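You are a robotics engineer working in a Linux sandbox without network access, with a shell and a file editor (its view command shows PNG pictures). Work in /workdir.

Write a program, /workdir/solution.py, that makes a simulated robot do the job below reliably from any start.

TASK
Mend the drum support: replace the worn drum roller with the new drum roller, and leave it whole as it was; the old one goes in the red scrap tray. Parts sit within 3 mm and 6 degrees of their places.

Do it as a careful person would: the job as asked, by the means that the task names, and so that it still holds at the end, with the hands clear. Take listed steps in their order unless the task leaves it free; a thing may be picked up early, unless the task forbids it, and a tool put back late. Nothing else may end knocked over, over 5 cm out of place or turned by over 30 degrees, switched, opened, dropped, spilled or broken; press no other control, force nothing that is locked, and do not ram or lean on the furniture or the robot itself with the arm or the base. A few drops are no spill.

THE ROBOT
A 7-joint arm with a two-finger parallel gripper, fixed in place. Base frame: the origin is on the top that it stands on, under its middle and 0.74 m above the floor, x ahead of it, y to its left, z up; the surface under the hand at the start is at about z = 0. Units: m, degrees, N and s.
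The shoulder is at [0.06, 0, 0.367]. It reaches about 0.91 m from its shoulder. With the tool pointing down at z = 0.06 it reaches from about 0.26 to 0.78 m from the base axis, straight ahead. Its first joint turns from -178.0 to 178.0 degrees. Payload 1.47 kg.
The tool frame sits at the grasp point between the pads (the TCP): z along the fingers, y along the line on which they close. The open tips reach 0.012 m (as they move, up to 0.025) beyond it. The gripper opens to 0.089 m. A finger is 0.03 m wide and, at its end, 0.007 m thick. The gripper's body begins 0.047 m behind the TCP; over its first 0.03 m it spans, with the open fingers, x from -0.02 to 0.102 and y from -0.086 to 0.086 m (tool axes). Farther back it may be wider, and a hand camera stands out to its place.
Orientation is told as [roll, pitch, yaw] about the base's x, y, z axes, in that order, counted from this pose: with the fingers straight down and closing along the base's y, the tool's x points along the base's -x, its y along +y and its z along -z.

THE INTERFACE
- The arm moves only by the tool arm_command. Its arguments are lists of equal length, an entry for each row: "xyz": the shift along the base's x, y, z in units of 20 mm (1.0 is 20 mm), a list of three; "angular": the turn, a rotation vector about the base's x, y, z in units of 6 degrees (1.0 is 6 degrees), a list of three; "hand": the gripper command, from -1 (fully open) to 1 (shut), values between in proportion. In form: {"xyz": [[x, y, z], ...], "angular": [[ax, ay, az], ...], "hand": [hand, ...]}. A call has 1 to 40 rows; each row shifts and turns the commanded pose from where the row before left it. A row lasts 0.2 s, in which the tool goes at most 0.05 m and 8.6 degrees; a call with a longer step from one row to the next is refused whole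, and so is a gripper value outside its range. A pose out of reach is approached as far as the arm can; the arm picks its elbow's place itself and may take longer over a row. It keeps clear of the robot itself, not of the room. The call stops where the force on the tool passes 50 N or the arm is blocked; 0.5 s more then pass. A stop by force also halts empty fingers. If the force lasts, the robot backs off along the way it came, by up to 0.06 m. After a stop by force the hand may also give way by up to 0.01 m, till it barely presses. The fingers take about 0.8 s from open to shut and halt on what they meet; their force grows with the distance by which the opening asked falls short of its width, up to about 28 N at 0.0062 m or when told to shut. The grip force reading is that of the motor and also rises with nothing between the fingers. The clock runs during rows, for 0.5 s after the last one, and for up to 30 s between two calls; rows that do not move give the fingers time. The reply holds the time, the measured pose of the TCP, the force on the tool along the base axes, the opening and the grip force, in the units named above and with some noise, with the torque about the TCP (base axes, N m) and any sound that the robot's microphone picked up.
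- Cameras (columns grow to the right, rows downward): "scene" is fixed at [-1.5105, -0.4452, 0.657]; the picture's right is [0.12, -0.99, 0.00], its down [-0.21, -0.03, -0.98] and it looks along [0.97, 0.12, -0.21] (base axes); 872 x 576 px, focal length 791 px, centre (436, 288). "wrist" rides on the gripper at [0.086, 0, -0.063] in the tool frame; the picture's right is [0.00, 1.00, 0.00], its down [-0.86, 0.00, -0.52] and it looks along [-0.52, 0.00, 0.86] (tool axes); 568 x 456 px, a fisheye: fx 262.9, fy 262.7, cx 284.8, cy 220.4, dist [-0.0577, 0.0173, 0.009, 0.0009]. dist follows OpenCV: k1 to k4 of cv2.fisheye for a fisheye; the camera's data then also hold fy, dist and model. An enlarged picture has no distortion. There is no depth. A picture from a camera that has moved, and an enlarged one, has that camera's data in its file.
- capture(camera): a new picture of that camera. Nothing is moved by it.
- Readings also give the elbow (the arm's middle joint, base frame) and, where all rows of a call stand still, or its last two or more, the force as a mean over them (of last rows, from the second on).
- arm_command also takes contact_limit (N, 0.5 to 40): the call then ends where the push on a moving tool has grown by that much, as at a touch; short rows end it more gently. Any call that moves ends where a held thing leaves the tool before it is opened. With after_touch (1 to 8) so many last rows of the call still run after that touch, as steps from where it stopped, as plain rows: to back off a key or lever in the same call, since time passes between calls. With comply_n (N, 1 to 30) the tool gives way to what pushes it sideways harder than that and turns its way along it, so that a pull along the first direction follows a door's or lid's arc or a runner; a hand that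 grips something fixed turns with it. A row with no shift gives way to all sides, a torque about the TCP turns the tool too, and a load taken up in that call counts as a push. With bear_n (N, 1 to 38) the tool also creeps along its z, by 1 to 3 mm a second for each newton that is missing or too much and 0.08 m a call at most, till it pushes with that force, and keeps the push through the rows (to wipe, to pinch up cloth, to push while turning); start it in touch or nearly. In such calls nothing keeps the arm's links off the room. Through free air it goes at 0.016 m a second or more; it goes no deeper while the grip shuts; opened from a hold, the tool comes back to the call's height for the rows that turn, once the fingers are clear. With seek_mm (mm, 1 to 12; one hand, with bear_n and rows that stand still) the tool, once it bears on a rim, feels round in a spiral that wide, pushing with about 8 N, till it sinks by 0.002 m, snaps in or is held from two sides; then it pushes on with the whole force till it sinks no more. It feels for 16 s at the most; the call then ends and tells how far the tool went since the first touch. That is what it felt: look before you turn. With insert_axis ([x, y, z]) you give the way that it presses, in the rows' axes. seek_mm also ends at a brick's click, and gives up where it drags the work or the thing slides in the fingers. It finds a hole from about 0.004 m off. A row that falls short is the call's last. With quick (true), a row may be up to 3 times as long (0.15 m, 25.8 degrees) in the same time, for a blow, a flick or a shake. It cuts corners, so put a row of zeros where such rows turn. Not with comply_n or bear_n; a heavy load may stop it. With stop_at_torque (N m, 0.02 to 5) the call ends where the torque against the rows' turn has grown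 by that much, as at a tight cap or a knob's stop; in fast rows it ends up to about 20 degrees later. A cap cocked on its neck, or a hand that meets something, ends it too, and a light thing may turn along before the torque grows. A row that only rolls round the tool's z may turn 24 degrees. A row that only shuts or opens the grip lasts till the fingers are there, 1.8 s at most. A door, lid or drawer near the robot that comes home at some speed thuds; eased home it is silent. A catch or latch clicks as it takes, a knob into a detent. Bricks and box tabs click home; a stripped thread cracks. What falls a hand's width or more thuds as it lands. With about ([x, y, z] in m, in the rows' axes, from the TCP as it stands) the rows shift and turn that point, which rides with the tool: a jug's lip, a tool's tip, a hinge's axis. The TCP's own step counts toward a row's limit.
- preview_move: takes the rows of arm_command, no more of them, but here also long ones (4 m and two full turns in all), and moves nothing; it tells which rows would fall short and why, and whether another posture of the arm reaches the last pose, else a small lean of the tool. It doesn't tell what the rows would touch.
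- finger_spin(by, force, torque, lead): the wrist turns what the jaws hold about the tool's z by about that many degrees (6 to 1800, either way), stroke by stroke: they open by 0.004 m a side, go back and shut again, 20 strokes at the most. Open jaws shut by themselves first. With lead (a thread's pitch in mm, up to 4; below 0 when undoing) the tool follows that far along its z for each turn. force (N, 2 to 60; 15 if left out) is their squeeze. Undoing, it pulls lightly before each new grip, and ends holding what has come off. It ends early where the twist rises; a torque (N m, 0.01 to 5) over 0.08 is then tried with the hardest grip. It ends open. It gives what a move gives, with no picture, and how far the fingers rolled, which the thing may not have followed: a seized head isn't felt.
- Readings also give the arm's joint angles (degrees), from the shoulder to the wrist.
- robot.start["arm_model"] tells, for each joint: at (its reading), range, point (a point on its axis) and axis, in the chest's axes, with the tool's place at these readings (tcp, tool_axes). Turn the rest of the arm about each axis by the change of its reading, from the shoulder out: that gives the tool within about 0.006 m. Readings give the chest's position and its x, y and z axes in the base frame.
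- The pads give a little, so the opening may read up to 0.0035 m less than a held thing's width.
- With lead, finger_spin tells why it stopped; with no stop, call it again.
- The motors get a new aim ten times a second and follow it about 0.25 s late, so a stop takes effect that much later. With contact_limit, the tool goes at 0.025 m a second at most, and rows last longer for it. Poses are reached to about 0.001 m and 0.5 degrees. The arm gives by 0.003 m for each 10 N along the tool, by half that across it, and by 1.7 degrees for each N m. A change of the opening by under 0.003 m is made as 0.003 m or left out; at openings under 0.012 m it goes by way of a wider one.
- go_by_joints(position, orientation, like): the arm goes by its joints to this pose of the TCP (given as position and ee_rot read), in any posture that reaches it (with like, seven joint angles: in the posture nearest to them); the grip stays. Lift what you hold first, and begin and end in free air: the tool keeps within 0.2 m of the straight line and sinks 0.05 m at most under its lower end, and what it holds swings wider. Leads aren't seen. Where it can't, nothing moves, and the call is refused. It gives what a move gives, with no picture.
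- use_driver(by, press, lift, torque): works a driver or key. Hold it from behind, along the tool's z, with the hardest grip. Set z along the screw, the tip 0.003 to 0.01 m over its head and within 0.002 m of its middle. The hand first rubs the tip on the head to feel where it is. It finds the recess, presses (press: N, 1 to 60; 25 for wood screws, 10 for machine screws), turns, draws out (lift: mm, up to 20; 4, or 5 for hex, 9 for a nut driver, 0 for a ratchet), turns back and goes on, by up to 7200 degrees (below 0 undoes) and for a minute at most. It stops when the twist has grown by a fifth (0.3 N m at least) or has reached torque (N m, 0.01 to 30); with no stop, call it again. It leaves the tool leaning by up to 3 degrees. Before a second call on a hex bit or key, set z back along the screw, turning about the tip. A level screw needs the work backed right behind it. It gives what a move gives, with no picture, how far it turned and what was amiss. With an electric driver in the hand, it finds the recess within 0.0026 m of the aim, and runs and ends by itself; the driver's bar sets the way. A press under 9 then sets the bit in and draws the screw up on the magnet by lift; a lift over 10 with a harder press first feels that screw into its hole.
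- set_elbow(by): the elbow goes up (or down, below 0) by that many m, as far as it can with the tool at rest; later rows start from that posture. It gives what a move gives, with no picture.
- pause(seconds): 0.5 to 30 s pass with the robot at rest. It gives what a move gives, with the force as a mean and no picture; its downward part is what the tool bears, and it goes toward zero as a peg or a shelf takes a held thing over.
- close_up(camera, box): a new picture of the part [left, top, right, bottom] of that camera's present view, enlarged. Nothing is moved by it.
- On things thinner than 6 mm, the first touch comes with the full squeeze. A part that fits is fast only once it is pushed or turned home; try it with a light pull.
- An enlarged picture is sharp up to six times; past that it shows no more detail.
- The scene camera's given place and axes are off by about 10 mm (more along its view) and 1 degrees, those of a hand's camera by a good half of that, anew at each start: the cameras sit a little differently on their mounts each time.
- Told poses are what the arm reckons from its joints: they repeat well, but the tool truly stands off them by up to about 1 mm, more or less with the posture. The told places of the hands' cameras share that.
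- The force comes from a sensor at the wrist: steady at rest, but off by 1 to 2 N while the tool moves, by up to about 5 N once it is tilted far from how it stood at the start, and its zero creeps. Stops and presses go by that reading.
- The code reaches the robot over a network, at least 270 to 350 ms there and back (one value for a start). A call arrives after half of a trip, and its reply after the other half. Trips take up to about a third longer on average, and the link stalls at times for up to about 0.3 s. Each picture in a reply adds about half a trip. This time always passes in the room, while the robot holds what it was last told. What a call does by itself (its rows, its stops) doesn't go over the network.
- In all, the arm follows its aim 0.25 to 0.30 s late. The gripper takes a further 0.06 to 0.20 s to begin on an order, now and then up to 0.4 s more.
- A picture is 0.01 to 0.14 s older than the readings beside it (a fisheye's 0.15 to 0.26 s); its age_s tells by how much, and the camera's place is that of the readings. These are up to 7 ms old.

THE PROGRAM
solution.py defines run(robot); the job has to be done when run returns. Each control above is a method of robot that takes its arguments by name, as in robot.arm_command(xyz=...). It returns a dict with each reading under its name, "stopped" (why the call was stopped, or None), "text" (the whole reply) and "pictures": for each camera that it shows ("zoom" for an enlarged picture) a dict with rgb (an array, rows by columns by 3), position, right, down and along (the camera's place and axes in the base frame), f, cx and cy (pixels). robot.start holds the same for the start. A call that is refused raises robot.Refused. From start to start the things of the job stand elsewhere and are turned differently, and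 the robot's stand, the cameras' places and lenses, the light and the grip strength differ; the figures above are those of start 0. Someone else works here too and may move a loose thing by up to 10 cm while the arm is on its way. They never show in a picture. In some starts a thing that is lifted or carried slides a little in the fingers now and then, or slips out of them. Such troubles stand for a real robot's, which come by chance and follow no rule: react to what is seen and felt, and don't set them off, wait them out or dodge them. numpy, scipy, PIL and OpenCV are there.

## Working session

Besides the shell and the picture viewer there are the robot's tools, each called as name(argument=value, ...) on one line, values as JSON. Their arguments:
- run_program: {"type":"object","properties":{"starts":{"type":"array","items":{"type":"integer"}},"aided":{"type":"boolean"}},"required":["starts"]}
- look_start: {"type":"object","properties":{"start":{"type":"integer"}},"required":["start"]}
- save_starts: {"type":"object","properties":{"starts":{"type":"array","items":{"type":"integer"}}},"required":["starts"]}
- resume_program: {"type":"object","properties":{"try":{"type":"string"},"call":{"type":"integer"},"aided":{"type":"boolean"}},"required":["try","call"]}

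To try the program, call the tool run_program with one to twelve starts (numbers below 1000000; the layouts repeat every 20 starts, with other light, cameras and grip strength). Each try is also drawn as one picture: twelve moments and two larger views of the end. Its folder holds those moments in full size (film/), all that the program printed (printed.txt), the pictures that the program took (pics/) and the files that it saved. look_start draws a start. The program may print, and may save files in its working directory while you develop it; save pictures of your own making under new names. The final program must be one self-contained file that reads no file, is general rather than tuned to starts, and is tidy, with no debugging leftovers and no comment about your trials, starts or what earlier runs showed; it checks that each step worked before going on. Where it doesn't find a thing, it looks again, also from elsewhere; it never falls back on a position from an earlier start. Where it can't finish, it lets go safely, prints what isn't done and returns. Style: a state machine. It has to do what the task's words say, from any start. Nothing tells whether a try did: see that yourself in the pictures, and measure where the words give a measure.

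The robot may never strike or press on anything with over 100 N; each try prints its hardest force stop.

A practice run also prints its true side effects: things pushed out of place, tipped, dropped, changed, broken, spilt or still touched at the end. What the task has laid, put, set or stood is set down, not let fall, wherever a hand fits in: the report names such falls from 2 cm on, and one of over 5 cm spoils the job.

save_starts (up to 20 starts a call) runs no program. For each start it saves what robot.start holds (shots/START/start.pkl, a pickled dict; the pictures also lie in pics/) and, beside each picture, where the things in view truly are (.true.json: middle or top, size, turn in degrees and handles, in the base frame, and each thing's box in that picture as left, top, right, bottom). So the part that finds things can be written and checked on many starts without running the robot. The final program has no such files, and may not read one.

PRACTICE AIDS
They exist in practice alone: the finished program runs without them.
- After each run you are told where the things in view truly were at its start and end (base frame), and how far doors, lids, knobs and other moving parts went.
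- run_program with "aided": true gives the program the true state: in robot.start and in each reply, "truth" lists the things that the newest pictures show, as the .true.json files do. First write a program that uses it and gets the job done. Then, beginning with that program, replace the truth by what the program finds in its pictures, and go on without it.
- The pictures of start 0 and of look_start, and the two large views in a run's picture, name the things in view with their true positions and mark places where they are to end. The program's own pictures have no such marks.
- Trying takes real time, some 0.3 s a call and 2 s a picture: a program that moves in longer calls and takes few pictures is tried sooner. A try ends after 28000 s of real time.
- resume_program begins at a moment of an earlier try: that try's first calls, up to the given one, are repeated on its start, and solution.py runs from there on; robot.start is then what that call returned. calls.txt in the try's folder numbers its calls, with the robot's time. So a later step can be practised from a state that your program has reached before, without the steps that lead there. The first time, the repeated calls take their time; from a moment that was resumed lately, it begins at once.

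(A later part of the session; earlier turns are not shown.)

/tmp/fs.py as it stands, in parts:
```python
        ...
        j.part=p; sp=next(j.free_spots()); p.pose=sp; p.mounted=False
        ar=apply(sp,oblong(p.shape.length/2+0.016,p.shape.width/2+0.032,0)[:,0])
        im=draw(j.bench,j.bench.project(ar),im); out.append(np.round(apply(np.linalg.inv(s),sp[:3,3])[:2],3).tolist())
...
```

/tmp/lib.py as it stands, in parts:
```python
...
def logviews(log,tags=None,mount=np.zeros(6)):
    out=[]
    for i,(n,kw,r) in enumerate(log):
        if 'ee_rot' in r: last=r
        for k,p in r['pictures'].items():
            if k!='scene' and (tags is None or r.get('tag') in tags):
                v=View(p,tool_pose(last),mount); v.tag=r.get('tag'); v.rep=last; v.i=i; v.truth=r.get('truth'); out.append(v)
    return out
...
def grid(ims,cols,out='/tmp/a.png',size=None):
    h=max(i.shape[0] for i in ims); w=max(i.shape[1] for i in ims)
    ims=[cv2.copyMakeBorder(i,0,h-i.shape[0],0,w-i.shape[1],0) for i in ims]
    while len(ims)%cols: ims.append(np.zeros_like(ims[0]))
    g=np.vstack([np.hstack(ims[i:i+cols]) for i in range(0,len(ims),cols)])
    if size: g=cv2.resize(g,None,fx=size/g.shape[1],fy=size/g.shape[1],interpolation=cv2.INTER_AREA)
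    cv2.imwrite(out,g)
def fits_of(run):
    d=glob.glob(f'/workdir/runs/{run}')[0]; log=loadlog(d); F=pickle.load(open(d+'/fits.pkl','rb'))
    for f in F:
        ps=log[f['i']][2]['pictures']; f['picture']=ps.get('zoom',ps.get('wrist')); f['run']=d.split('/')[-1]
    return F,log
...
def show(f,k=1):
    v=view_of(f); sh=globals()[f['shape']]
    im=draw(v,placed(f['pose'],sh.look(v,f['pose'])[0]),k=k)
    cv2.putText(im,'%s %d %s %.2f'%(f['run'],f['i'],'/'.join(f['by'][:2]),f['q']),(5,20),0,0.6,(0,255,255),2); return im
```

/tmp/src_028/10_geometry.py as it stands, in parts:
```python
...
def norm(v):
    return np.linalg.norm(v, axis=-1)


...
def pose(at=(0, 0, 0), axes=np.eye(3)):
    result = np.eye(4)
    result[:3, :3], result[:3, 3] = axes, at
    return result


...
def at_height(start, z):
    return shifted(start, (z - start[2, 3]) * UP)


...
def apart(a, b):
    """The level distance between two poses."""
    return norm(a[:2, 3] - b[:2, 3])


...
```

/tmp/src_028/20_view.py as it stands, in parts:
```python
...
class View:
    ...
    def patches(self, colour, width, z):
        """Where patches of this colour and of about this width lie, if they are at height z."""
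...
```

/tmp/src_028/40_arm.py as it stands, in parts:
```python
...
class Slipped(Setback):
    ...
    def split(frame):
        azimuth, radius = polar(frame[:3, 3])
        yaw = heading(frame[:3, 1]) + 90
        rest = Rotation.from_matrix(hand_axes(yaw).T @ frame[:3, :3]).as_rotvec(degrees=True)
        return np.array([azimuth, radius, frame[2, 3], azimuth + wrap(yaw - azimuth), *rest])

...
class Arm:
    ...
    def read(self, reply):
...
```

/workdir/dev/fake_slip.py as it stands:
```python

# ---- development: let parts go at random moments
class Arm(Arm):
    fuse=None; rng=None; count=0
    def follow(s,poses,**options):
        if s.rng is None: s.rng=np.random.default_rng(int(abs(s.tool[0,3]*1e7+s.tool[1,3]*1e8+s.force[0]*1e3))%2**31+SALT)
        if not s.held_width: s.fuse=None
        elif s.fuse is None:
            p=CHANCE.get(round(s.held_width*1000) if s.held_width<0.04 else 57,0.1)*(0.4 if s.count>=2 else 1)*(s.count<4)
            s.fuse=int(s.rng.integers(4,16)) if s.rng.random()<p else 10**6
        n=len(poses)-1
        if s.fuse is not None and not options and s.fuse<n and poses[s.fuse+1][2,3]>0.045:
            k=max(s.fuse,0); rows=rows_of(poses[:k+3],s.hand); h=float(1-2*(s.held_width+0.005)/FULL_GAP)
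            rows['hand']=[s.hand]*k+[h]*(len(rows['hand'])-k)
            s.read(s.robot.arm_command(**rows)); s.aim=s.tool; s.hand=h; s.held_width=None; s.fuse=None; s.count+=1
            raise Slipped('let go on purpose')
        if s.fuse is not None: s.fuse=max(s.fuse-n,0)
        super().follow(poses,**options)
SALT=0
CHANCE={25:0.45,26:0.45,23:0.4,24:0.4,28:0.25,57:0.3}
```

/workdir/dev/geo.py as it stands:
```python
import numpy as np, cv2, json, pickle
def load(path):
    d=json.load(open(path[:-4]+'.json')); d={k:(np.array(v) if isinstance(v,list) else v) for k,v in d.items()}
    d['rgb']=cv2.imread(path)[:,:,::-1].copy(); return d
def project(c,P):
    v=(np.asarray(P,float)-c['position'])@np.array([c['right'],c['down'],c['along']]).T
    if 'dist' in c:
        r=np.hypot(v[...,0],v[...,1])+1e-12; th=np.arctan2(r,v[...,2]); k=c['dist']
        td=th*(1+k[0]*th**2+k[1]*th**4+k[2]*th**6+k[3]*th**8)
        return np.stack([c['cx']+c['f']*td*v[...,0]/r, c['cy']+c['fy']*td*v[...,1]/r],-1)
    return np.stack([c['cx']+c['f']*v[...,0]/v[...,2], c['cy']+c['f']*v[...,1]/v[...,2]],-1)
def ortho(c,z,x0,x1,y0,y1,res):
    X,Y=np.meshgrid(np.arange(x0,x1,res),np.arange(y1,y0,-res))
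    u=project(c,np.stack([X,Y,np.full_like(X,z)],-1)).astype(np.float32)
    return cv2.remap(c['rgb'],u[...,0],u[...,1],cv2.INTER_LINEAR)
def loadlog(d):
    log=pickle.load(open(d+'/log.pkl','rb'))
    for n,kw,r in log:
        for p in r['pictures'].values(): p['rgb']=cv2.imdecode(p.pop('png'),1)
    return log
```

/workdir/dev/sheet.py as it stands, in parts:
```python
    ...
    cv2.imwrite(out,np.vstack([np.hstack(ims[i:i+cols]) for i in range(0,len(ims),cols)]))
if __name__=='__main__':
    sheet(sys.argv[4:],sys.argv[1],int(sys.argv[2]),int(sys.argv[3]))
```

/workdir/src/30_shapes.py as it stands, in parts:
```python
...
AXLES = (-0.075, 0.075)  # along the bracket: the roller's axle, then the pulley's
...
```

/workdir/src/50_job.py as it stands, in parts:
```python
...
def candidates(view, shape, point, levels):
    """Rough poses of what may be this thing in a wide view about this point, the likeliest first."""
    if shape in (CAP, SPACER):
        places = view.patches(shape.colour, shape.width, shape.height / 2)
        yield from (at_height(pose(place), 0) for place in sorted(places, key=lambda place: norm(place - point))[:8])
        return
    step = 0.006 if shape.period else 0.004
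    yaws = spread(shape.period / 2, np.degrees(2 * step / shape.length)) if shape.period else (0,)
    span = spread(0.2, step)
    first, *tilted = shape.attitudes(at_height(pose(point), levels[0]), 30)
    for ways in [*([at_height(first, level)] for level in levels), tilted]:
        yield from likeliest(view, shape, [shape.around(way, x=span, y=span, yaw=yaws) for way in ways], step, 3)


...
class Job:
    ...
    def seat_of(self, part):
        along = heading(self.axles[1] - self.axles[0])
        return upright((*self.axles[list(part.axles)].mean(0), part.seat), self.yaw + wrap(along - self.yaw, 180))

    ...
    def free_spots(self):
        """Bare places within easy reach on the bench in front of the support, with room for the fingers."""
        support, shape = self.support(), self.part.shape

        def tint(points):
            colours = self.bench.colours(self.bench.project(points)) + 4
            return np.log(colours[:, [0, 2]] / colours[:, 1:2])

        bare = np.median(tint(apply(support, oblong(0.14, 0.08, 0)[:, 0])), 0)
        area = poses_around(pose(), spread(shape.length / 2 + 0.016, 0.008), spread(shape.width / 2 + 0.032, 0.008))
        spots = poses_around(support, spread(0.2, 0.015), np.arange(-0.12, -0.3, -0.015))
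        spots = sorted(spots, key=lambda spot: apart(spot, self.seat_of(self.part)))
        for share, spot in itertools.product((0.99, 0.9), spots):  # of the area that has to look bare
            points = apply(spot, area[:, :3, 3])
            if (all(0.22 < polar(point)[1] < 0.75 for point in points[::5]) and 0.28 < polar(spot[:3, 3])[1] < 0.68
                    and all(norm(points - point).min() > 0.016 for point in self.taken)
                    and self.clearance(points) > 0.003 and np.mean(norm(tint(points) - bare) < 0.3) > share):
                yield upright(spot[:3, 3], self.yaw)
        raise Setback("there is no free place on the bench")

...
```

```bash
cd /workdir; for r in 3 7 10; do echo == $r; awk '/align: let go/{f=1} f' runs/032_start$r/notes.txt | grep -E 'keeper bar|second|flat' | grep -vE ' pin | gauge | tug | insert | wiggle | check ' | head -24 | sed 's/np.float64//g' | cut -c1-150; done; echo; awk '/locate cap of the roller/{n++} n>1' runs/032_start10/notes.txt | head -24 | sed 's/np.float64//g'| cut -c1-150; ls runs/032_start10/pics | grep wrist.png | head -12 | tr '\n' ' '
```

```text
== 3
180 !! keeper bar, align: let go on purpose
187 second 0.028 [0.3936, 0.2066, 0.0053] 9.289 0.9674 -0.005565
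188 grip keeper bar (0, (0.0), (0.0)) 19.79
193 locate keeper bar [0.7, 1.5, 0.8] [8.2, -2.9, 0.3] 0.9083
195 !! keeper bar, grasp: the fingers met something on their way down
197 grip keeper bar (0, (0.0), (0.0)) 26.59
200 locate keeper bar [-0.0, 0.1, 0.2] [0.0, -0.0, 0.0] 0.9034
206 drag keeper bar [0.0, 0.02, 0.0] [-0.2, -2.4, 5.6] None
209 grip keeper bar (0, (0.0), (0.0)) 15.92
212 locate keeper bar [-0.3, -1.6, -0.6] [0.0, -0.0, 0.2] 0.8338
215 grasp keeper bar 0.0279 [0.0, -0.2, 1.3]
217 !! keeper bar, lift: let go on purpose
224 second 0.028 [0.3951, 0.2248, 0.0048] 2.453 1 -0.001195
225 grip keeper bar (0, (0.0), (0.0)) 3.441
230 locate keeper bar [-0.3, -0.0, 0.5] [0.0, 0.0, 0.1] 0.8236
233 grasp keeper bar 0.0279 [0.0, 0.0, 0.9]
== 7
184 !! keeper bar, align: let go on purpose
191 second 0.028 [0.3491, 0.1937, 0.0049] 3.056 1 -0.001014
192 grip keeper bar (0, (0.0), (0.0)) 20.55
197 locate keeper bar [-0.6, 1.4, 0.0] [0.0, -0.0, 0.0] 0.9325
199 !! keeper bar, grasp: the fingers met something on their way down
201 grip keeper bar (0, (0.0), (0.0)) 28.49
204 locate keeper bar [-0.1, -0.1, 0.0] [0.0, -0.0, 0.0] 0.9443
210 drag keeper bar [-0.02, 0.0, 0.0] [1.8, -0.4, 4.2] None
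213 grip keeper bar (0, (0.0), (0.0)) 15.83
216 locate keeper bar [2.7, -1.3, -0.4] [0.0, -0.1, 2.5] 0.8245
219 grasp keeper bar 0.0281 [-0.5, -0.6, 3.2]
222 !! keeper bar, align: let go on purpose
229 second 0.028 [0.3534, 0.186, 0.0071] 11.41 0.8016 -0.003579
230 grip keeper bar (0, (0.0), (0.0)) 16.25
235 locate keeper bar [-0.8, 5.3, 3.4] [19.5, -1.9, 1.1] 0.6005
236 grip keeper bar (0, (0.0), (0.0)) 7.454
238 locate keeper bar [0.1, 0.6, 1.0] [-0.0, -0.0, -0.0] 0.6039
240 !! keeper bar, grasp: the fingers met something on their way down
242 grip keeper bar (0, (0.0), (0.0)) 13.15
245 locate keeper bar [-0.2, -2.9, -3.9] [-4.8, 0.1, -0.0] 0.595
251 drag keeper bar [-0.0193, 0.0052, 0.0] [0.2, -0.1, 3.0] None
254 grip keeper bar (0, (0.0), (0.0)) 15.82
257 locate keeper bar [6.4, -21.6, 6.6] [-38.2, 0.1, -0.0] 0.6292
258 grip keeper bar (0, (0.0), (0.0)) 36.35
== 10
197 !! keeper bar, align: let go on purpose
204 second 0.028 [0.3622, 0.34, 0.007] 1.402 0.6628 -0.0002735
209 second 0.028 [0.3586, 0.3258, 0.108] 86.41 0.2966 0.09286
214 second 0.028 [0.3616, 0.3431, 0.0026] 26.58 0.6633 -0.01213
218 second 0.028 [0.3743, 0.3523, 0.0069] 29.68 0.6084 -0.009447
223 second 0.028 [0.2827, 0.2079, 0.0916] 1.554 0.2661 0.08592
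226 grip keeper bar (0, (0.0), (0.0)) 16.5
231 locate keeper bar [1.2, -1.1, 4.4] [-26.3, -1.5, -0.8] 0.7315
232 grip keeper bar (0, (0.0), (0.0)) 7.665
234 locate keeper bar [-0.3, -0.1, 0.3] [0.0, -0.0, 0.0] 0.7199
236 !! keeper bar, grasp: the fingers met something on their way down
238 grip keeper bar (0, (0.0), (0.0)) 14.96
241 locate keeper bar [-0.1, 0.0, 0.1] [-0.0, 0.0, -0.0] 0.7019
244 grasp keeper bar 0 [-0.1, 0.3, 0.2]
244 !! keeper bar, grasp: the fingers did not close on it
246 grip keeper bar (0, (0.0), (0.0)) 22.56
249 locate keeper bar [0.2, 16.5, 2.2] [25.6, -0.3, -1.2] 0.8661
250 grip keeper bar (0, (0.0), (0.0)) 28.79
253 locate keeper bar [0.4, 0.2, -0.8] [0.0, -0.0, 0.1] 0.8084
255 !! keeper bar, grasp: the fingers met something on their way down
257 grip keeper bar (0, (0.0), (0.0)) 36.34
260 locate keeper bar [-0.3, 0.1, 0.4] [0.0, -0.0, 0.0] 0.7827
266 drag keeper bar [-0.02, 0.0, 0.0] [2.5, 0.3, 6.2] None
269 grip keeper bar (0, (0.0), (0.0)) 30.7

332 locate cap of the roller's axle [21.2, 4.6, 0.6] [-0.0, -0.0, 0.0] 0
332 !! cap of the roller's axle, locate: it is not where it was expected
337 first 0.0259 [-0.7671, 0.225, 0.0182] 81.25 0.5904
339 second 0.0259 [-0.6924, 0.2414, 0.0406] 92.79 0.5891 0.02722
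341 first 0.0259 [-0.6556, 0.1702, 0.0551] 85.51 0.5519
343 second 0.0259 [-0.5749, 0.1964, 0.0823] 86.17 0.2348 0.06968
346 first 0.0259 [1.0479, 0.2918, 0.013] 80.04 0.4857
348 second 0.0259 [1.0532, 0.2861, 0.0082] 84.66 0 -0.004244
351 first 0.0259 [-1.0112, 0.2826, 0.012] 0 0
354 first 0.0259 [-0.7481, 0.3232, 0.0575] 83.97 0.5476
356 second 0.0259 [-0.8741, 0.2849, 0.0145] 74.01 0.4398 0.001163
359 first 0.0259 [-0.0959, 0.165, 0.0798] 83.91 0.3705
360 first 0.0259 [-0.7797, 0.1981, 0.0562] 80.84 0.5996
362 second 0.0259 [-0.8663, 0.1828, 0.0225] 91.41 0.5382 0.009315
422 !! cap of the roller's axle, locate: it is out of reach
426 first 0.0259 [0.1215, 0.6118, 0.0533] 89.3 0.5964
428 second 0.0259 [0.1695, 0.6366, 0.003] 79.97 0.2534 -0.009541
430 first 0.0259 [0.187, 0.6516, 0.0665] 91.05 0.6526
432 second 0.0259 [0.2135, 0.6616, 0.0449] 86.55 0.5181 0.03224
434 first 0.0259 [1.0222, 0.2795, 0.0157] 75.07 0
437 first 0.0259 [-0.0927, 0.1769, 0.0632] 68.1 0.4223
438 first 0.0259 [-0.6366, -0.4673, 0.0567] 74.66 0
441 !! cap of the roller's axle, locate: the arm was stopped: stopped in row 6: the arm was blocked (arm near the robot's body); the commanded pose is
443 !! cap of the roller's axle, locate: it found no way there; nothing moved
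000_wrist.png 005_wrist.png 077_wrist.png 129_wrist.png 162_wrist.png 234_wrist.png 338_wrist.png 379_wrist.png 388_wrist.png 393_wrist.png 397_wrist.png 402_wrist.png 
```

```bash
cd /workdir; cat > /tmp/v32.py <<'E'
exec(open('/tmp/lib.py').read())
def ims_of(r,idx):
    F,log=fits_of(r); out=[]
    for i in idx:
        k=max(j for j in range(i+1) if log[j][2]['pictures'])
        fs=[f for f in F if f['i']==k]
        if fs: out.append(show(max(fs,key=lambda f:f['q'])))
        else:
            p=list(log[k][2]['pictures'].values())[-1]; im=p['rgb'][:,:,::-1].copy(); cv2.putText(im,str(k),(5,20),0,0.6,(0,255,255),2); out.append(im)
    return out
if __name__=='__main__':
    ims=[]
    for a in sys.argv[1:]:
        r,idx=a.split(':'); ims+=ims_of(r,[int(i) for i in idx.split(',')])
    grid(ims,4,size=1800)
E
python /tmp/v32.py 032_start10:199,203,230,248,259,272,335 032_start7:196,215,234,256,262;  awk '$1>=266 && $1<333' runs/032_start10/notes.txt | sed 's/np.float64//g'| cut -c1-130 | head -20
```

```text
266 drag keeper bar [-0.02, 0.0, 0.0] [2.5, 0.3, 6.2] None
269 grip keeper bar (0, (0.0), (0.0)) 30.7
272 locate keeper bar [3.2, -1.6, -0.2] [0.0, -0.0, 0.2] 0.8115
275 grasp keeper bar 0.028 [0.0, 0.1, 0.5]
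276 tug keeper bar [-0.3, 0.3, -1.5] 0
279 pin keeper bar [0.1, -0.7, 0.3] [0.0, 0.0, 0.0] 0.9963
281 pin keeper bar [-0.5, -0.2, 0.2] [0.0, 0.0, 0.0] 0.9883
283 gauge keeper bar [-0.9, -0.6, -1.1] [-1.2, 0.0, -0.2] 0.7835 0.7835 0.7835
286 insert keeper bar True 0.000128 [0.0002, 0.0001] [0.0, 0.4, 0.1]
289 check keeper bar [0.7, 0.0, 0.3] [0.0, 0.0, -0.0] 0.8103
291 grip cap of the pulley's axle ((0.23974292441523914), (0.0), (0.0)) 0
294 locate cap of the pulley's axle [13.6, 4.2, 0.6] [0.0, 0.0, 0.0] 0
294 !! cap of the pulley's axle, locate: it is not where it was expected
299 first 0.0259 [0.3408, 0.5024, 0.0086] 0.3226 0.8685
301 second 0.0259 [0.3413, 0.5029, 0.0097] 1.713 0.9253 -0.0006082
302 grip cap of the pulley's axle ((38.33204042577513), (0.0), (0.0)) 0
307 locate cap of the pulley's axle [-0.8, -0.6, -0.2] [-0.0, 0.0, 0.0] 0.9408
310 grasp cap of the pulley's axle 0.0256 [-0.4, 0.6, 0.4]
311 tug cap of the pulley's axle [-0.4, 0.1, 0.2] 0
314 pin cap of the pulley's axle [0.5, 0.6, 0.3] [0.0, 0.0, 0.0] 0.9625
```

View /tmp/a.png

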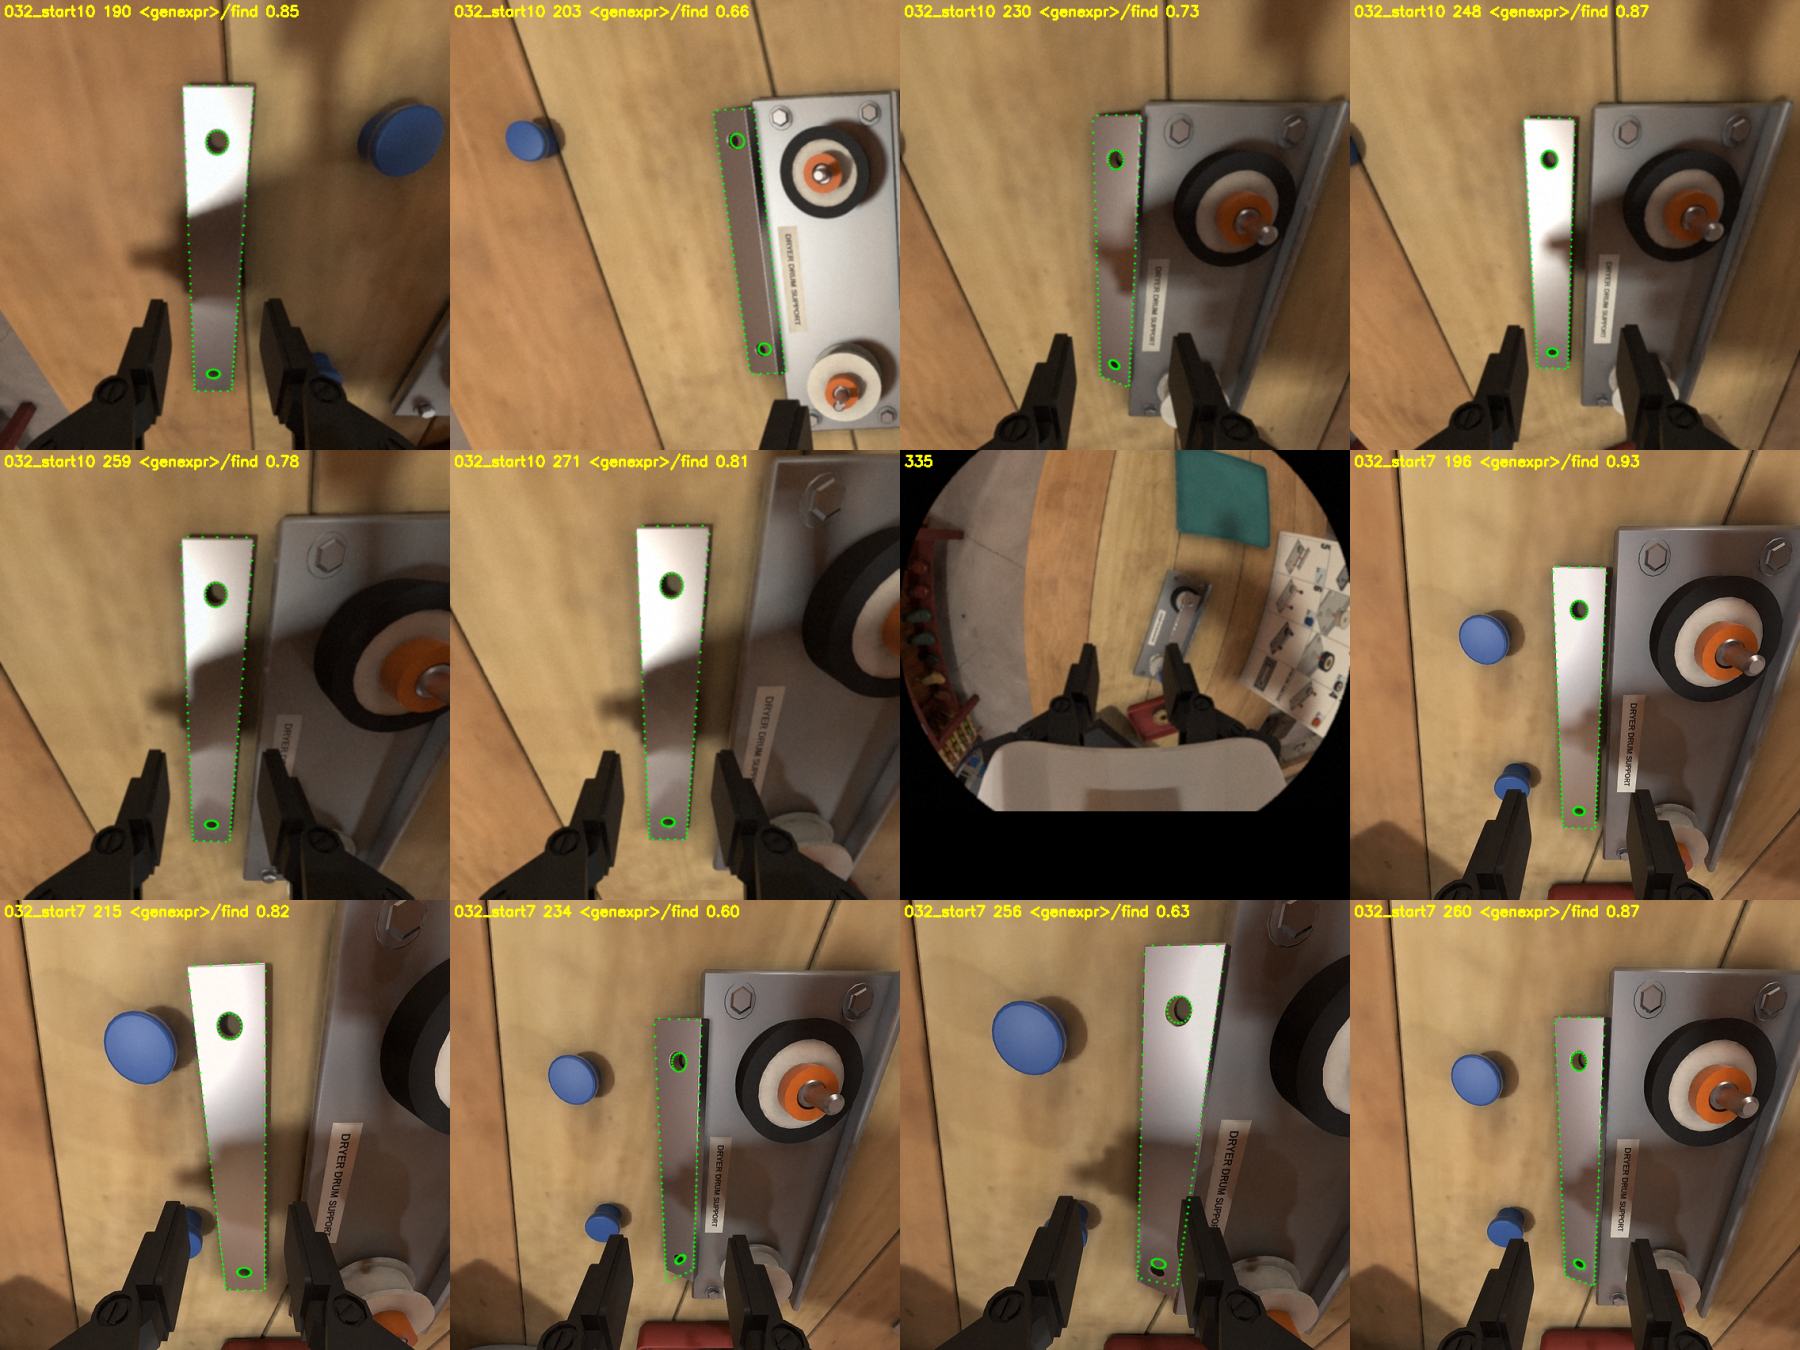

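```bash
cd /workdir; python - <<'E'
def sub(p,old,new):
    s=open(p).read(); assert s.count(old)==1,(old,s.count(old)); open(p,'w').write(s.replace(old,new))
p='src/50_job.py'
sub(p,'''        spots = sorted(spots, key=lambda spot: apart(spot, self.seat_of(self.part)))
''','''        home = support @ pose((1.8 * np.take(AXLES, self.part.axles).mean(), 0, 0))  # small parts keep off the bar's way
        spots = sorted(spots, key=lambda spot: apart(spot, home))
''')
sub(p,'''        places = view.patches(shape.colour, shape.width, shape.height / 2)
        yield from (at_height(pose(place), 0) for place in sorted(places, key=lambda place: norm(place - point))[:8])
''','''        places = sorted(view.patches(shape.colour, shape.width, shape.height / 2), key=lambda at: norm(at - point))
        yield from (at_height(pose(place), 0) for place in places[:8] if norm(place - point) < 0.5)
''')
E
sed -i 's/apply(sp,oblong(p.shape.length\/2+0.016,p.shape.width\/2+0.032,0)/apply(sp,oblong(p.shape.length\/2+0.002,p.shape.width\/2+0.015,0)/' /tmp/fs.py; python /tmp/fs.py; awk 'length>120 && !/note\(/{print FILENAME": "FNR": "length}' src/*.py
```

```text
start58 [[-0.12, -0.12], [0.135, -0.12], [0.0, -0.195], [-0.06, -0.12]] 0.11
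start68 [[-0.135, -0.12], [0.135, -0.12], [0.0, -0.12], [-0.12, -0.195]] 0.04
start69 [[-0.015, -0.12], [0.135, -0.12], [0.06, -0.195], [0.045, -0.12]] 0.06
start70 [[-0.135, -0.12], [0.135, -0.12], [0.0, -0.12], [-0.195, -0.12]] 0.02
start71 [[-0.09, -0.12], [0.135, -0.12], [0.0, -0.195], [-0.03, -0.12]] 0.12
start72 [[-0.12, -0.12], [0.12, -0.12], [0.0, -0.195], [-0.06, -0.12]] 0.11
start73 [[-0.06, -0.12], [0.135, -0.12], [0.0, -0.195], [0.0, -0.12]] 0.07
start74 [[-0.105, -0.12], [0.135, -0.12], [0.0, -0.195], [-0.045, -0.12]] 0.11
start75 [[-0.135, -0.12], [0.135, -0.12], [-0.0, -0.12], [-0.075, -0.195]] 0.04
start76 [[-0.075, -0.12], [0.135, -0.12], [0.0, -0.195], [-0.015, -0.12]] 0.11
start77 [[-0.135, -0.12], [0.135, -0.12], [0.0, -0.12], [-0.195, -0.12]] 0.02
start78 [[-0.12, -0.12], [0.135, -0.12], [0.0, -0.195], [-0.06, -0.12]] 0.1
src/50_job.py: 324: 121
```

View /tmp/a.png

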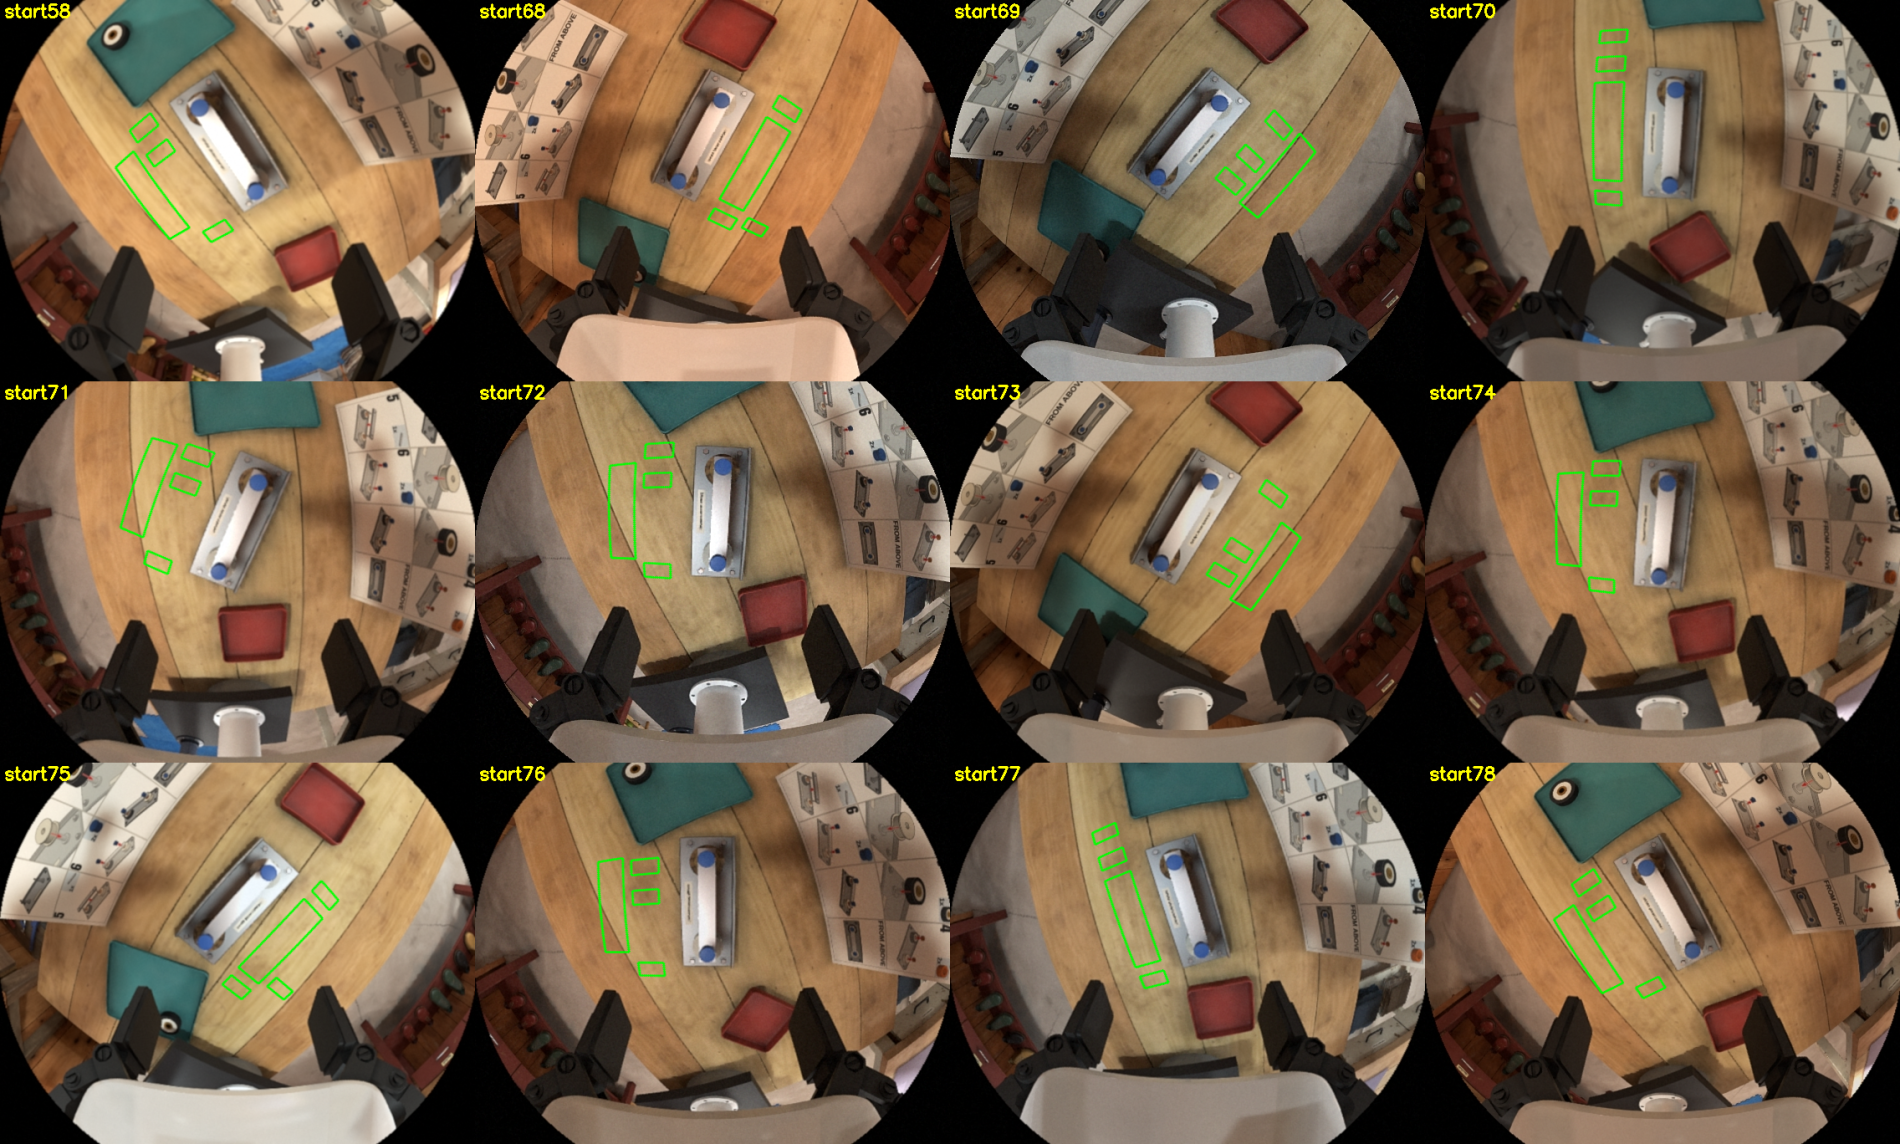

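```bash
cd /workdir; sed -i "s/  # small parts keep off the bar's way/  # keeps caps off the bar's way/" src/50_job.py; awk 'length>120 && !/note\(/{print FILENAME": "FNR": "length}' src/*.py
printf 'SALT=11\nCHANCE={25:0.2,26:0.2,23:0.3,24:0.3,27:0.55,28:0.55,57:0.25}\n' > /tmp/mix.py; dev/build.sh dev/hook.py dev/fake_slip.py /tmp/mix.py
```

```text
1456 solution.py
```

run_program(starts=[4,6,8,9,12,14,17,18], aided=true)

```text
start 4: the program ran to its end; ended at 637 s after 393 calls; force stops 0; side effects: none; picture: runs/033_start4/film.png
truly, at the start (base frame, m): support bracket middle [0.457, 0.272, 0.037], turned -135.0 degrees; new drum roller middle [0.684, 0.484, 0.016], turned -137.0 degrees; idler pulley middle [0.404, 0.22, 0.028], turned -135.0 degrees; keeper bar middle [0.457, 0.272, 0.057], turned -135.0 degrees; axle cap middle [0.511, 0.325, 0.073], turned -135.0 degrees; axle cap middle [0.404, 0.22, 0.073], turned -135.0 degrees; worn drum roller middle [0.511, 0.325, 0.028], turned -135.0 degrees; red scrap tray top [0.253, 0.023, 0.004], turned -116.0 degrees
truly, at the end (base frame, m): support bracket middle [0.457, 0.272, 0.037], turned -135.0 degrees; new drum roller middle [0.509, 0.326, 0.028], turned -130.0 degrees; idler pulley middle [0.404, 0.219, 0.028], turned -135.0 degrees; keeper bar middle [0.456, 0.273, 0.057], turned -135.0 degrees; axle cap middle [0.469, 0.453, 0.01], turned -136.0 degrees; worn drum roller middle [0.272, 0.022, 0.016], turned -174.0 degrees; red scrap tray top [0.253, 0.023, 0.004], turned -116.0 degrees; scrap tray middle [0.253, 0.023, 0.015], turned -116.0 degrees; drum support leaflet middle [0.703, 0.068, 0.133], turned -134.0 degrees
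keeper bar, lift: let go on purpose
cap of the pulley's axle, align: let go on purpose
cap of the pulley's axle, locate: it was not found
cap of the pulley's axle, locate: it was not found
cap of the pulley's axle, locate: it was not found
cap of the pulley's axle, locate: it was not found
cap of the pulley's axle, locate: it was not found
cap of the pulley's axle, locate: it was not found
cap of the pulley's axle, locate: it was not found
cap of the pulley's axle, locate: it was not found
cap of the pulley's axle, locate: it was not found
cap of the pulley's axle, locate: it was not found
cap of the pulley's axle, locate: it was not found
cap of the pulley's axle, locate: it was not found
cap of the pulley's axle, locate: it was not found
Not done: fit the cap of the pulley's axle
Not done: fit the cap of the roller's axle

start 6: the program ran to its end; ended at 478 s after 285 calls; force stops 0; side effects: none; picture: runs/033_start6/film.png
truly, at the start (base frame, m): support bracket middle [0.468, -0.239, 0.037], turned 156.0 degrees; new drum roller middle [0.794, -0.243, 0.016], turned 180.0 degrees; idler pulley middle [0.399, -0.208, 0.028], turned 156.0 degrees; keeper bar middle [0.468, -0.239, 0.057], turned 156.0 degrees; axle cap middle [0.536, -0.269, 0.073], turned 156.0 degrees; axle cap middle [0.399, -0.208, 0.073], turned 156.0 degrees; worn drum roller middle [0.536, -0.269, 0.028], turned 156.0 degrees; red scrap tray top [0.178, -0.272, 0.004], turned 176.0 degrees; scrap tray middle [0.178, -0.272, 0.015], turned 176.0 degrees; drum support leaflet middle [0.495, -0.545, 0.133], turned 179.0 degrees
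truly, at the end (base frame, m): support bracket middle [0.467, -0.239, 0.037], turned 156.0 degrees; new drum roller middle [0.536, -0.269, 0.028], turned 174.0 degrees; idler pulley middle [0.399, -0.208, 0.028], turned 156.0 degrees; keeper bar middle [0.468, -0.239, 0.057], turned 156.0 degrees; axle cap middle [0.536, -0.269, 0.073], turned 156.0 degrees; axle cap middle [0.399, -0.208, 0.073], turned 156.0 degrees; worn drum roller middle [0.178, -0.273, 0.016], turned 113.0 degrees; red scrap tray top [0.178, -0.272, 0.004], turned 176.0 degrees; drum support leaflet middle [0.495, -0.545, 0.133], turned 179.0 degrees; spares tray middle [0.743, -0.303, 0.007], turned 180.0 degrees; scrap tray middle [0.178, -0.272, 0.015], turned 176.0 degrees
spacer, align: let go on purpose
spacer, insert: let go on purpose
The roller is replaced.

start 8: the program ran to its end; ended at 477 s after 295 calls; force stops 0; side effects: none; picture: runs/033_start8/film.png
truly, at the start (base frame, m): support bracket middle [0.481, 0.221, 0.037], turned -3.0 degrees; idler pulley middle [0.556, 0.218, 0.028], turned -3.0 degrees; keeper bar middle [0.481, 0.221, 0.057], turned -3.0 degrees; axle cap middle [0.406, 0.225, 0.073], turned -3.0 degrees; axle cap middle [0.556, 0.218, 0.073], turned -3.0 degrees; worn drum roller middle [0.406, 0.225, 0.028], turned -3.0 degrees; red scrap tray top [0.703, 0.266, 0.004], turned -4.0 degrees; scrap tray middle [0.703, 0.266, 0.015], turned -4.0 degrees
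truly, at the end (base frame, m): support bracket middle [0.48, 0.219, 0.037], turned -3.0 degrees; new drum roller middle [0.405, 0.224, 0.028], turned -76.0 degrees; idler pulley middle [0.555, 0.215, 0.028], turned -4.0 degrees; keeper bar middle [0.479, 0.219, 0.057], turned -4.0 degrees; axle cap middle [0.405, 0.223, 0.073], turned -4.0 degrees; axle cap middle [0.555, 0.215, 0.073], turned -3.0 degrees; worn drum roller middle [0.689, 0.262, 0.016], turned 22.0 degrees; red scrap tray top [0.703, 0.266, 0.004], turned -4.0 degrees; spares tray middle [0.144, 0.306, 0.007], turned 6.0 degrees; drum support leaflet middle [0.421, 0.571, 0.133], turned -4.0 degrees; scrap tray middle [0.703, 0.266, 0.015], turned -4.0 degrees
keeper bar, lift: it slipped out of the fingers
keeper bar, park: let go on purpose
spacer, align: let go on purpose
The roller is replaced.

start 9: the program ran to its end; ended at 468 s after 278 calls; force stops 0; side effects: none; picture: runs/033_start9/film.png
truly, at the start (base frame, m): support bracket middle [0.354, 0.224, 0.037], turned -3.0 degrees; new drum roller middle [0.014, 0.243, 0.016], turned 6.0 degrees; idler pulley middle [0.429, 0.221, 0.028], turned -3.0 degrees; keeper bar middle [0.354, 0.224, 0.057], turned -3.0 degrees; axle cap middle [0.279, 0.227, 0.073], turned -3.0 degrees; axle cap middle [0.429, 0.221, 0.073], turned -3.0 degrees; worn drum roller middle [0.279, 0.227, 0.028], turned -3.0 degrees; red scrap tray top [0.634, 0.251, 0.004], turned -7.0 degrees; scrap tray middle [0.634, 0.251, 0.015], turned -7.0 degrees
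truly, at the end (base frame, m): support bracket middle [0.353, 0.223, 0.037], turned -3.0 degrees; new drum roller middle [0.279, 0.226, 0.028], turned -97.0 degrees; idler pulley middle [0.428, 0.219, 0.028], turned -3.0 degrees; keeper bar middle [0.353, 0.223, 0.057], turned -3.0 degrees; axle cap middle [0.278, 0.227, 0.073], turned -2.0 degrees; axle cap middle [0.428, 0.219, 0.073], turned -3.0 degrees; worn drum roller middle [0.633, 0.251, 0.016], turned 77.0 degrees; red scrap tray top [0.634, 0.251, 0.004], turned -7.0 degrees; spares tray middle [0.057, 0.308, 0.007], turned 6.0 degrees; drum support leaflet middle [0.333, 0.554, 0.133], turned 0.0 degrees; scrap tray middle [0.634, 0.251, 0.015], turned -7.0 degrees
spacer, park: let go on purpose
worn roller, lift: let go on purpose
The roller is replaced.

start 12: the program ran to its end; ended at 642 s after 348 calls; force stops 0; side effects: none; picture: runs/033_start12/film.png
truly, at the start (base frame, m): support bracket middle [0.403, -0.14, 0.037], turned 155.0 degrees; new drum roller middle [0.751, -0.13, 0.016], turned -169.0 degrees; idler pulley middle [0.335, -0.108, 0.028], turned 155.0 degrees; keeper bar middle [0.403, -0.14, 0.057], turned 155.0 degrees; axle cap middle [0.471, -0.172, 0.073], turned 155.0 degrees; axle cap middle [0.335, -0.108, 0.073], turned 155.0 degrees; worn drum roller middle [0.471, -0.172, 0.028], turned 155.0 degrees; red scrap tray top [0.169, -0.172, 0.004], turned 171.0 degrees; drum support leaflet middle [0.405, -0.469, 0.133], turned 178.0 degrees
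truly, at the end (base frame, m): support bracket middle [0.402, -0.141, 0.037], turned 154.0 degrees; new drum roller middle [0.471, -0.174, 0.028], turned 169.0 degrees; idler pulley middle [0.335, -0.109, 0.028], turned 154.0 degrees; keeper bar middle [0.403, -0.141, 0.057], turned 154.0 degrees; axle cap middle [0.47, -0.173, 0.073], turned 155.0 degrees; axle cap middle [0.335, -0.108, 0.073], turned -20.0 degrees; worn drum roller middle [0.179, -0.191, 0.016], turned 122.0 degrees; red scrap tray top [0.169, -0.172, 0.004], turned 171.0 degrees; drum support leaflet middle [0.405, -0.469, 0.133], turned 178.0 degrees; spares tray middle [0.714, -0.198, 0.007], turned -169.0 degrees; scrap tray middle [0.169, -0.172, 0.015], turned 171.0 degrees
new roller, align: let go on purpose
keeper bar, lift: let go on purpose
cap of the pulley's axle, align: let go on purpose
cap of the roller's axle, locate: it found no way there; nothing moved
The roller is replaced.

start 14: the program ran to its end; ended at 503 s after 296 calls; force stops 0; side effects: none; picture: runs/033_start14/film.png
truly, at the start (base frame, m): support bracket middle [0.45, -0.141, 0.037], turned 155.0 degrees; new drum roller middle [0.785, -0.134, 0.016], turned 178.0 degrees; idler pulley middle [0.382, -0.11, 0.028], turned 155.0 degrees; keeper bar middle [0.45, -0.141, 0.057], turned 155.0 degrees; axle spacer middle [0.382, -0.11, 0.046], turned 155.0 degrees; axle cap middle [0.518, -0.172, 0.073], turned 155.0 degrees; axle cap middle [0.382, -0.11, 0.073], turned 155.0 degrees; worn drum roller middle [0.518, -0.172, 0.028], turned 155.0 degrees; red scrap tray top [0.199, -0.147, 0.004], turned 172.0 degrees
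truly, at the end (base frame, m): support bracket middle [0.449, -0.141, 0.037], turned 155.0 degrees; new drum roller middle [0.518, -0.173, 0.028], turned 164.0 degrees; idler pulley middle [0.381, -0.11, 0.028], turned 155.0 degrees; keeper bar middle [0.45, -0.142, 0.057], turned 155.0 degrees; axle cap middle [0.517, -0.173, 0.073], turned 164.0 degrees; axle cap middle [0.381, -0.11, 0.073], turned 131.0 degrees; worn drum roller middle [0.212, -0.163, 0.016], turned 141.0 degrees; red scrap tray top [0.199, -0.147, 0.004], turned 172.0 degrees; drum support leaflet middle [0.495, -0.451, 0.133], turned 176.0 degrees; spares tray middle [0.733, -0.193, 0.007], turned 178.0 degrees; scrap tray middle [0.199, -0.147, 0.015], turned 172.0 degrees
keeper bar, lift: it slipped out of the fingers
spacer, park: let go on purpose
cap of the pulley's axle, align: let go on purpose
The roller is replaced.

start 17: the program ran to its end; ended at 489 s after 283 calls; force stops 0; side effects: none; picture: runs/033_start17/film.png
truly, at the start (base frame, m): support bracket middle [0.489, -0.096, 0.037], turned -176.0 degrees; new drum roller middle [0.84, -0.085, 0.016], turned -180.0 degrees; idler pulley middle [0.414, -0.102, 0.028], turned -176.0 degrees; keeper bar middle [0.489, -0.096, 0.057], turned -176.0 degrees; axle cap middle [0.564, -0.091, 0.073], turned -176.0 degrees; axle cap middle [0.414, -0.102, 0.073], turned -176.0 degrees; worn drum roller middle [0.564, -0.091, 0.028], turned -176.0 degrees; red scrap tray top [0.245, -0.119, 0.004], turned 178.0 degrees; drum support leaflet middle [0.556, -0.404, 0.133], turned -173.0 degrees; scrap tray middle [0.245, -0.119, 0.015], turned 178.0 degrees
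truly, at the end (base frame, m): support bracket middle [0.488, -0.094, 0.037], turned -175.0 degrees; new drum roller middle [0.563, -0.088, 0.028], turned -168.0 degrees; idler pulley middle [0.413, -0.101, 0.028], turned -175.0 degrees; keeper bar middle [0.488, -0.094, 0.057], turned -175.0 degrees; axle cap middle [0.563, -0.088, 0.073], turned 175.0 degrees; axle cap middle [0.413, -0.101, 0.073], turned -175.0 degrees; worn drum roller middle [0.261, -0.131, 0.016], turned 148.0 degrees; red scrap tray top [0.245, -0.119, 0.004], turned 178.0 degrees; spares tray middle [0.79, -0.144, 0.007], turned -180.0 degrees; drum support leaflet middle [0.556, -0.404, 0.133], turned -173.0 degrees; scrap tray middle [0.245, -0.119, 0.015], turned 178.0 degrees
spacer, align: let go on purpose
The roller is replaced.

start 18: the program ran to its end; ended at 562 s after 326 calls; force stops 0; side effects: none; picture: runs/033_start18/film.png
truly, at the start (base frame, m): support bracket middle [0.462, -0.275, 0.037], turned 176.0 degrees; new drum roller middle [0.785, -0.233, 0.016], turned -179.0 degrees; idler pulley middle [0.387, -0.27, 0.028], turned 176.0 degrees; keeper bar middle [0.462, -0.275, 0.057], turned 176.0 degrees; axle cap middle [0.537, -0.28, 0.073], turned 176.0 degrees; axle cap middle [0.387, -0.27, 0.073], turned 176.0 degrees; worn drum roller middle [0.537, -0.28, 0.028], turned 176.0 degrees; red scrap tray top [0.148, -0.266, 0.004], turned 167.0 degrees; scrap tray middle [0.148, -0.266, 0.015], turned 167.0 degrees; drum support leaflet middle [0.484, -0.556, 0.133], turned -175.0 degrees
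truly, at the end (base frame, m): support bracket middle [0.462, -0.273, 0.037], turned 177.0 degrees; new drum roller middle [0.536, -0.277, 0.028], turned -145.0 degrees; idler pulley middle [0.387, -0.268, 0.028], turned 177.0 degrees; keeper bar middle [0.462, -0.272, 0.057], turned 176.0 degrees; axle cap middle [0.536, -0.277, 0.073], turned 171.0 degrees; axle cap middle [0.387, -0.268, 0.073], turned -174.0 degrees; worn drum roller middle [0.149, -0.265, 0.016], turned 114.0 degrees; red scrap tray top [0.148, -0.266, 0.004], turned 167.0 degrees; spares tray middle [0.736, -0.294, 0.007], turned -179.0 degrees; drum support leaflet middle [0.484, -0.556, 0.133], turned -175.0 degrees
truly, parts that move: brown mailing carton front bottom flap turns from 90 (shut) to 0 (open) degrees: 0 at the start, 0 to 0 on the way, 0 at the end; brown mailing carton back wall turns from 90 (shut) to 0 (open) degrees: 178 at the start, 178 to 178 on the way, 178 at the end
worn roller, lift: let go on purpose
new roller, align: let go on purpose
keeper bar, align: let go on purpose
keeper bar, align: let go on purpose
cap of the pulley's axle, locate: it is not where it was expected
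The roller is replaced.
```

```bash
cd /workdir; awk '/align: let go/{f=1} f' runs/033_start4/notes.txt | head -14 | cut -c1-140; cat > /tmp/w.py <<'E'
exec(open('/tmp/lib.py').read())
log=loadlog('/workdir/runs/'+sys.argv[1]); i0=int(sys.argv[2]); ims=[]
for v in logviews(log):
    if v.i>i0 and log[v.i][0]=='capture' and len(ims)<6:
        im=v.picture['rgb'][:,:,::-1].copy(); cv2.putText(im,str(v.i),(5,20),0,0.7,(0,255,255),2); ims.append(im)
grid(ims,3)
E
python /tmp/w.py 033_start4 $(grep "align: let go" runs/033_start4/notes.txt | cut -d' ' -f1); grep -B4 -A4 'no way' runs/033_start12/notes.txt | cut -c1-140; grep -B8 'no way' runs/033_start12/notes.txt | head -1 | cut -c1-100
```

```text
223 !! cap of the pulley's axle, align: let go on purpose
234 first 0.0259 [-0.1423, 0.1363, 0.0315] 83.21 0.2885
238 !! cap of the pulley's axle, locate: it was not found
248 first 0.0259 [-0.1492, 0.1446, 0.0228] 172.8 0.2818
252 !! cap of the pulley's axle, locate: it was not found
265 !! cap of the pulley's axle, locate: it was not found
278 !! cap of the pulley's axle, locate: it was not found
289 !! cap of the pulley's axle, locate: it was not found
302 !! cap of the pulley's axle, locate: it was not found
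315 !! cap of the pulley's axle, locate: it was not found
328 !! cap of the pulley's axle, locate: it was not found
341 !! cap of the pulley's axle, locate: it was not found
354 !! cap of the pulley's axle, locate: it was not found
368 first 0.0259 [-0.094, 0.1726, 0.082] 89.45 0.3685
305 insert cap of the pulley's axle True 0.00971 [-0.0, 0.0002] [0.0, -0.5, -0.2]
306 wiggle cap of the pulley's axle 0.00641 [-0.0, 0.0] [0.0, -0.4, 0.0]
312 press cap of the pulley's axle 27  [-0.2, -0.2, 3.1]
313 press cap of the pulley's axle 39 snap [0.1, 0.5, 3.8]
316 !! cap of the roller's axle, locate: it found no way there; nothing moved
319 grip cap of the roller's axle (np.float64(-0.17933301072180186), np.float64(0.0), np.float64(0.0)) 0
324 locate cap of the roller's axle [0.2, -0.4, -0.2] [-0.0, 0.0, 0.0] 0.9778
327 grasp cap of the roller's axle 0.0255 [-0.1, -0.3, 0.4]
328 tug cap of the roller's axle [0.1, -0.3, 0.1] 0
296 grasp cap of the pulley's axle 0.0255 [-0.1, -0.5, -0.1]
```

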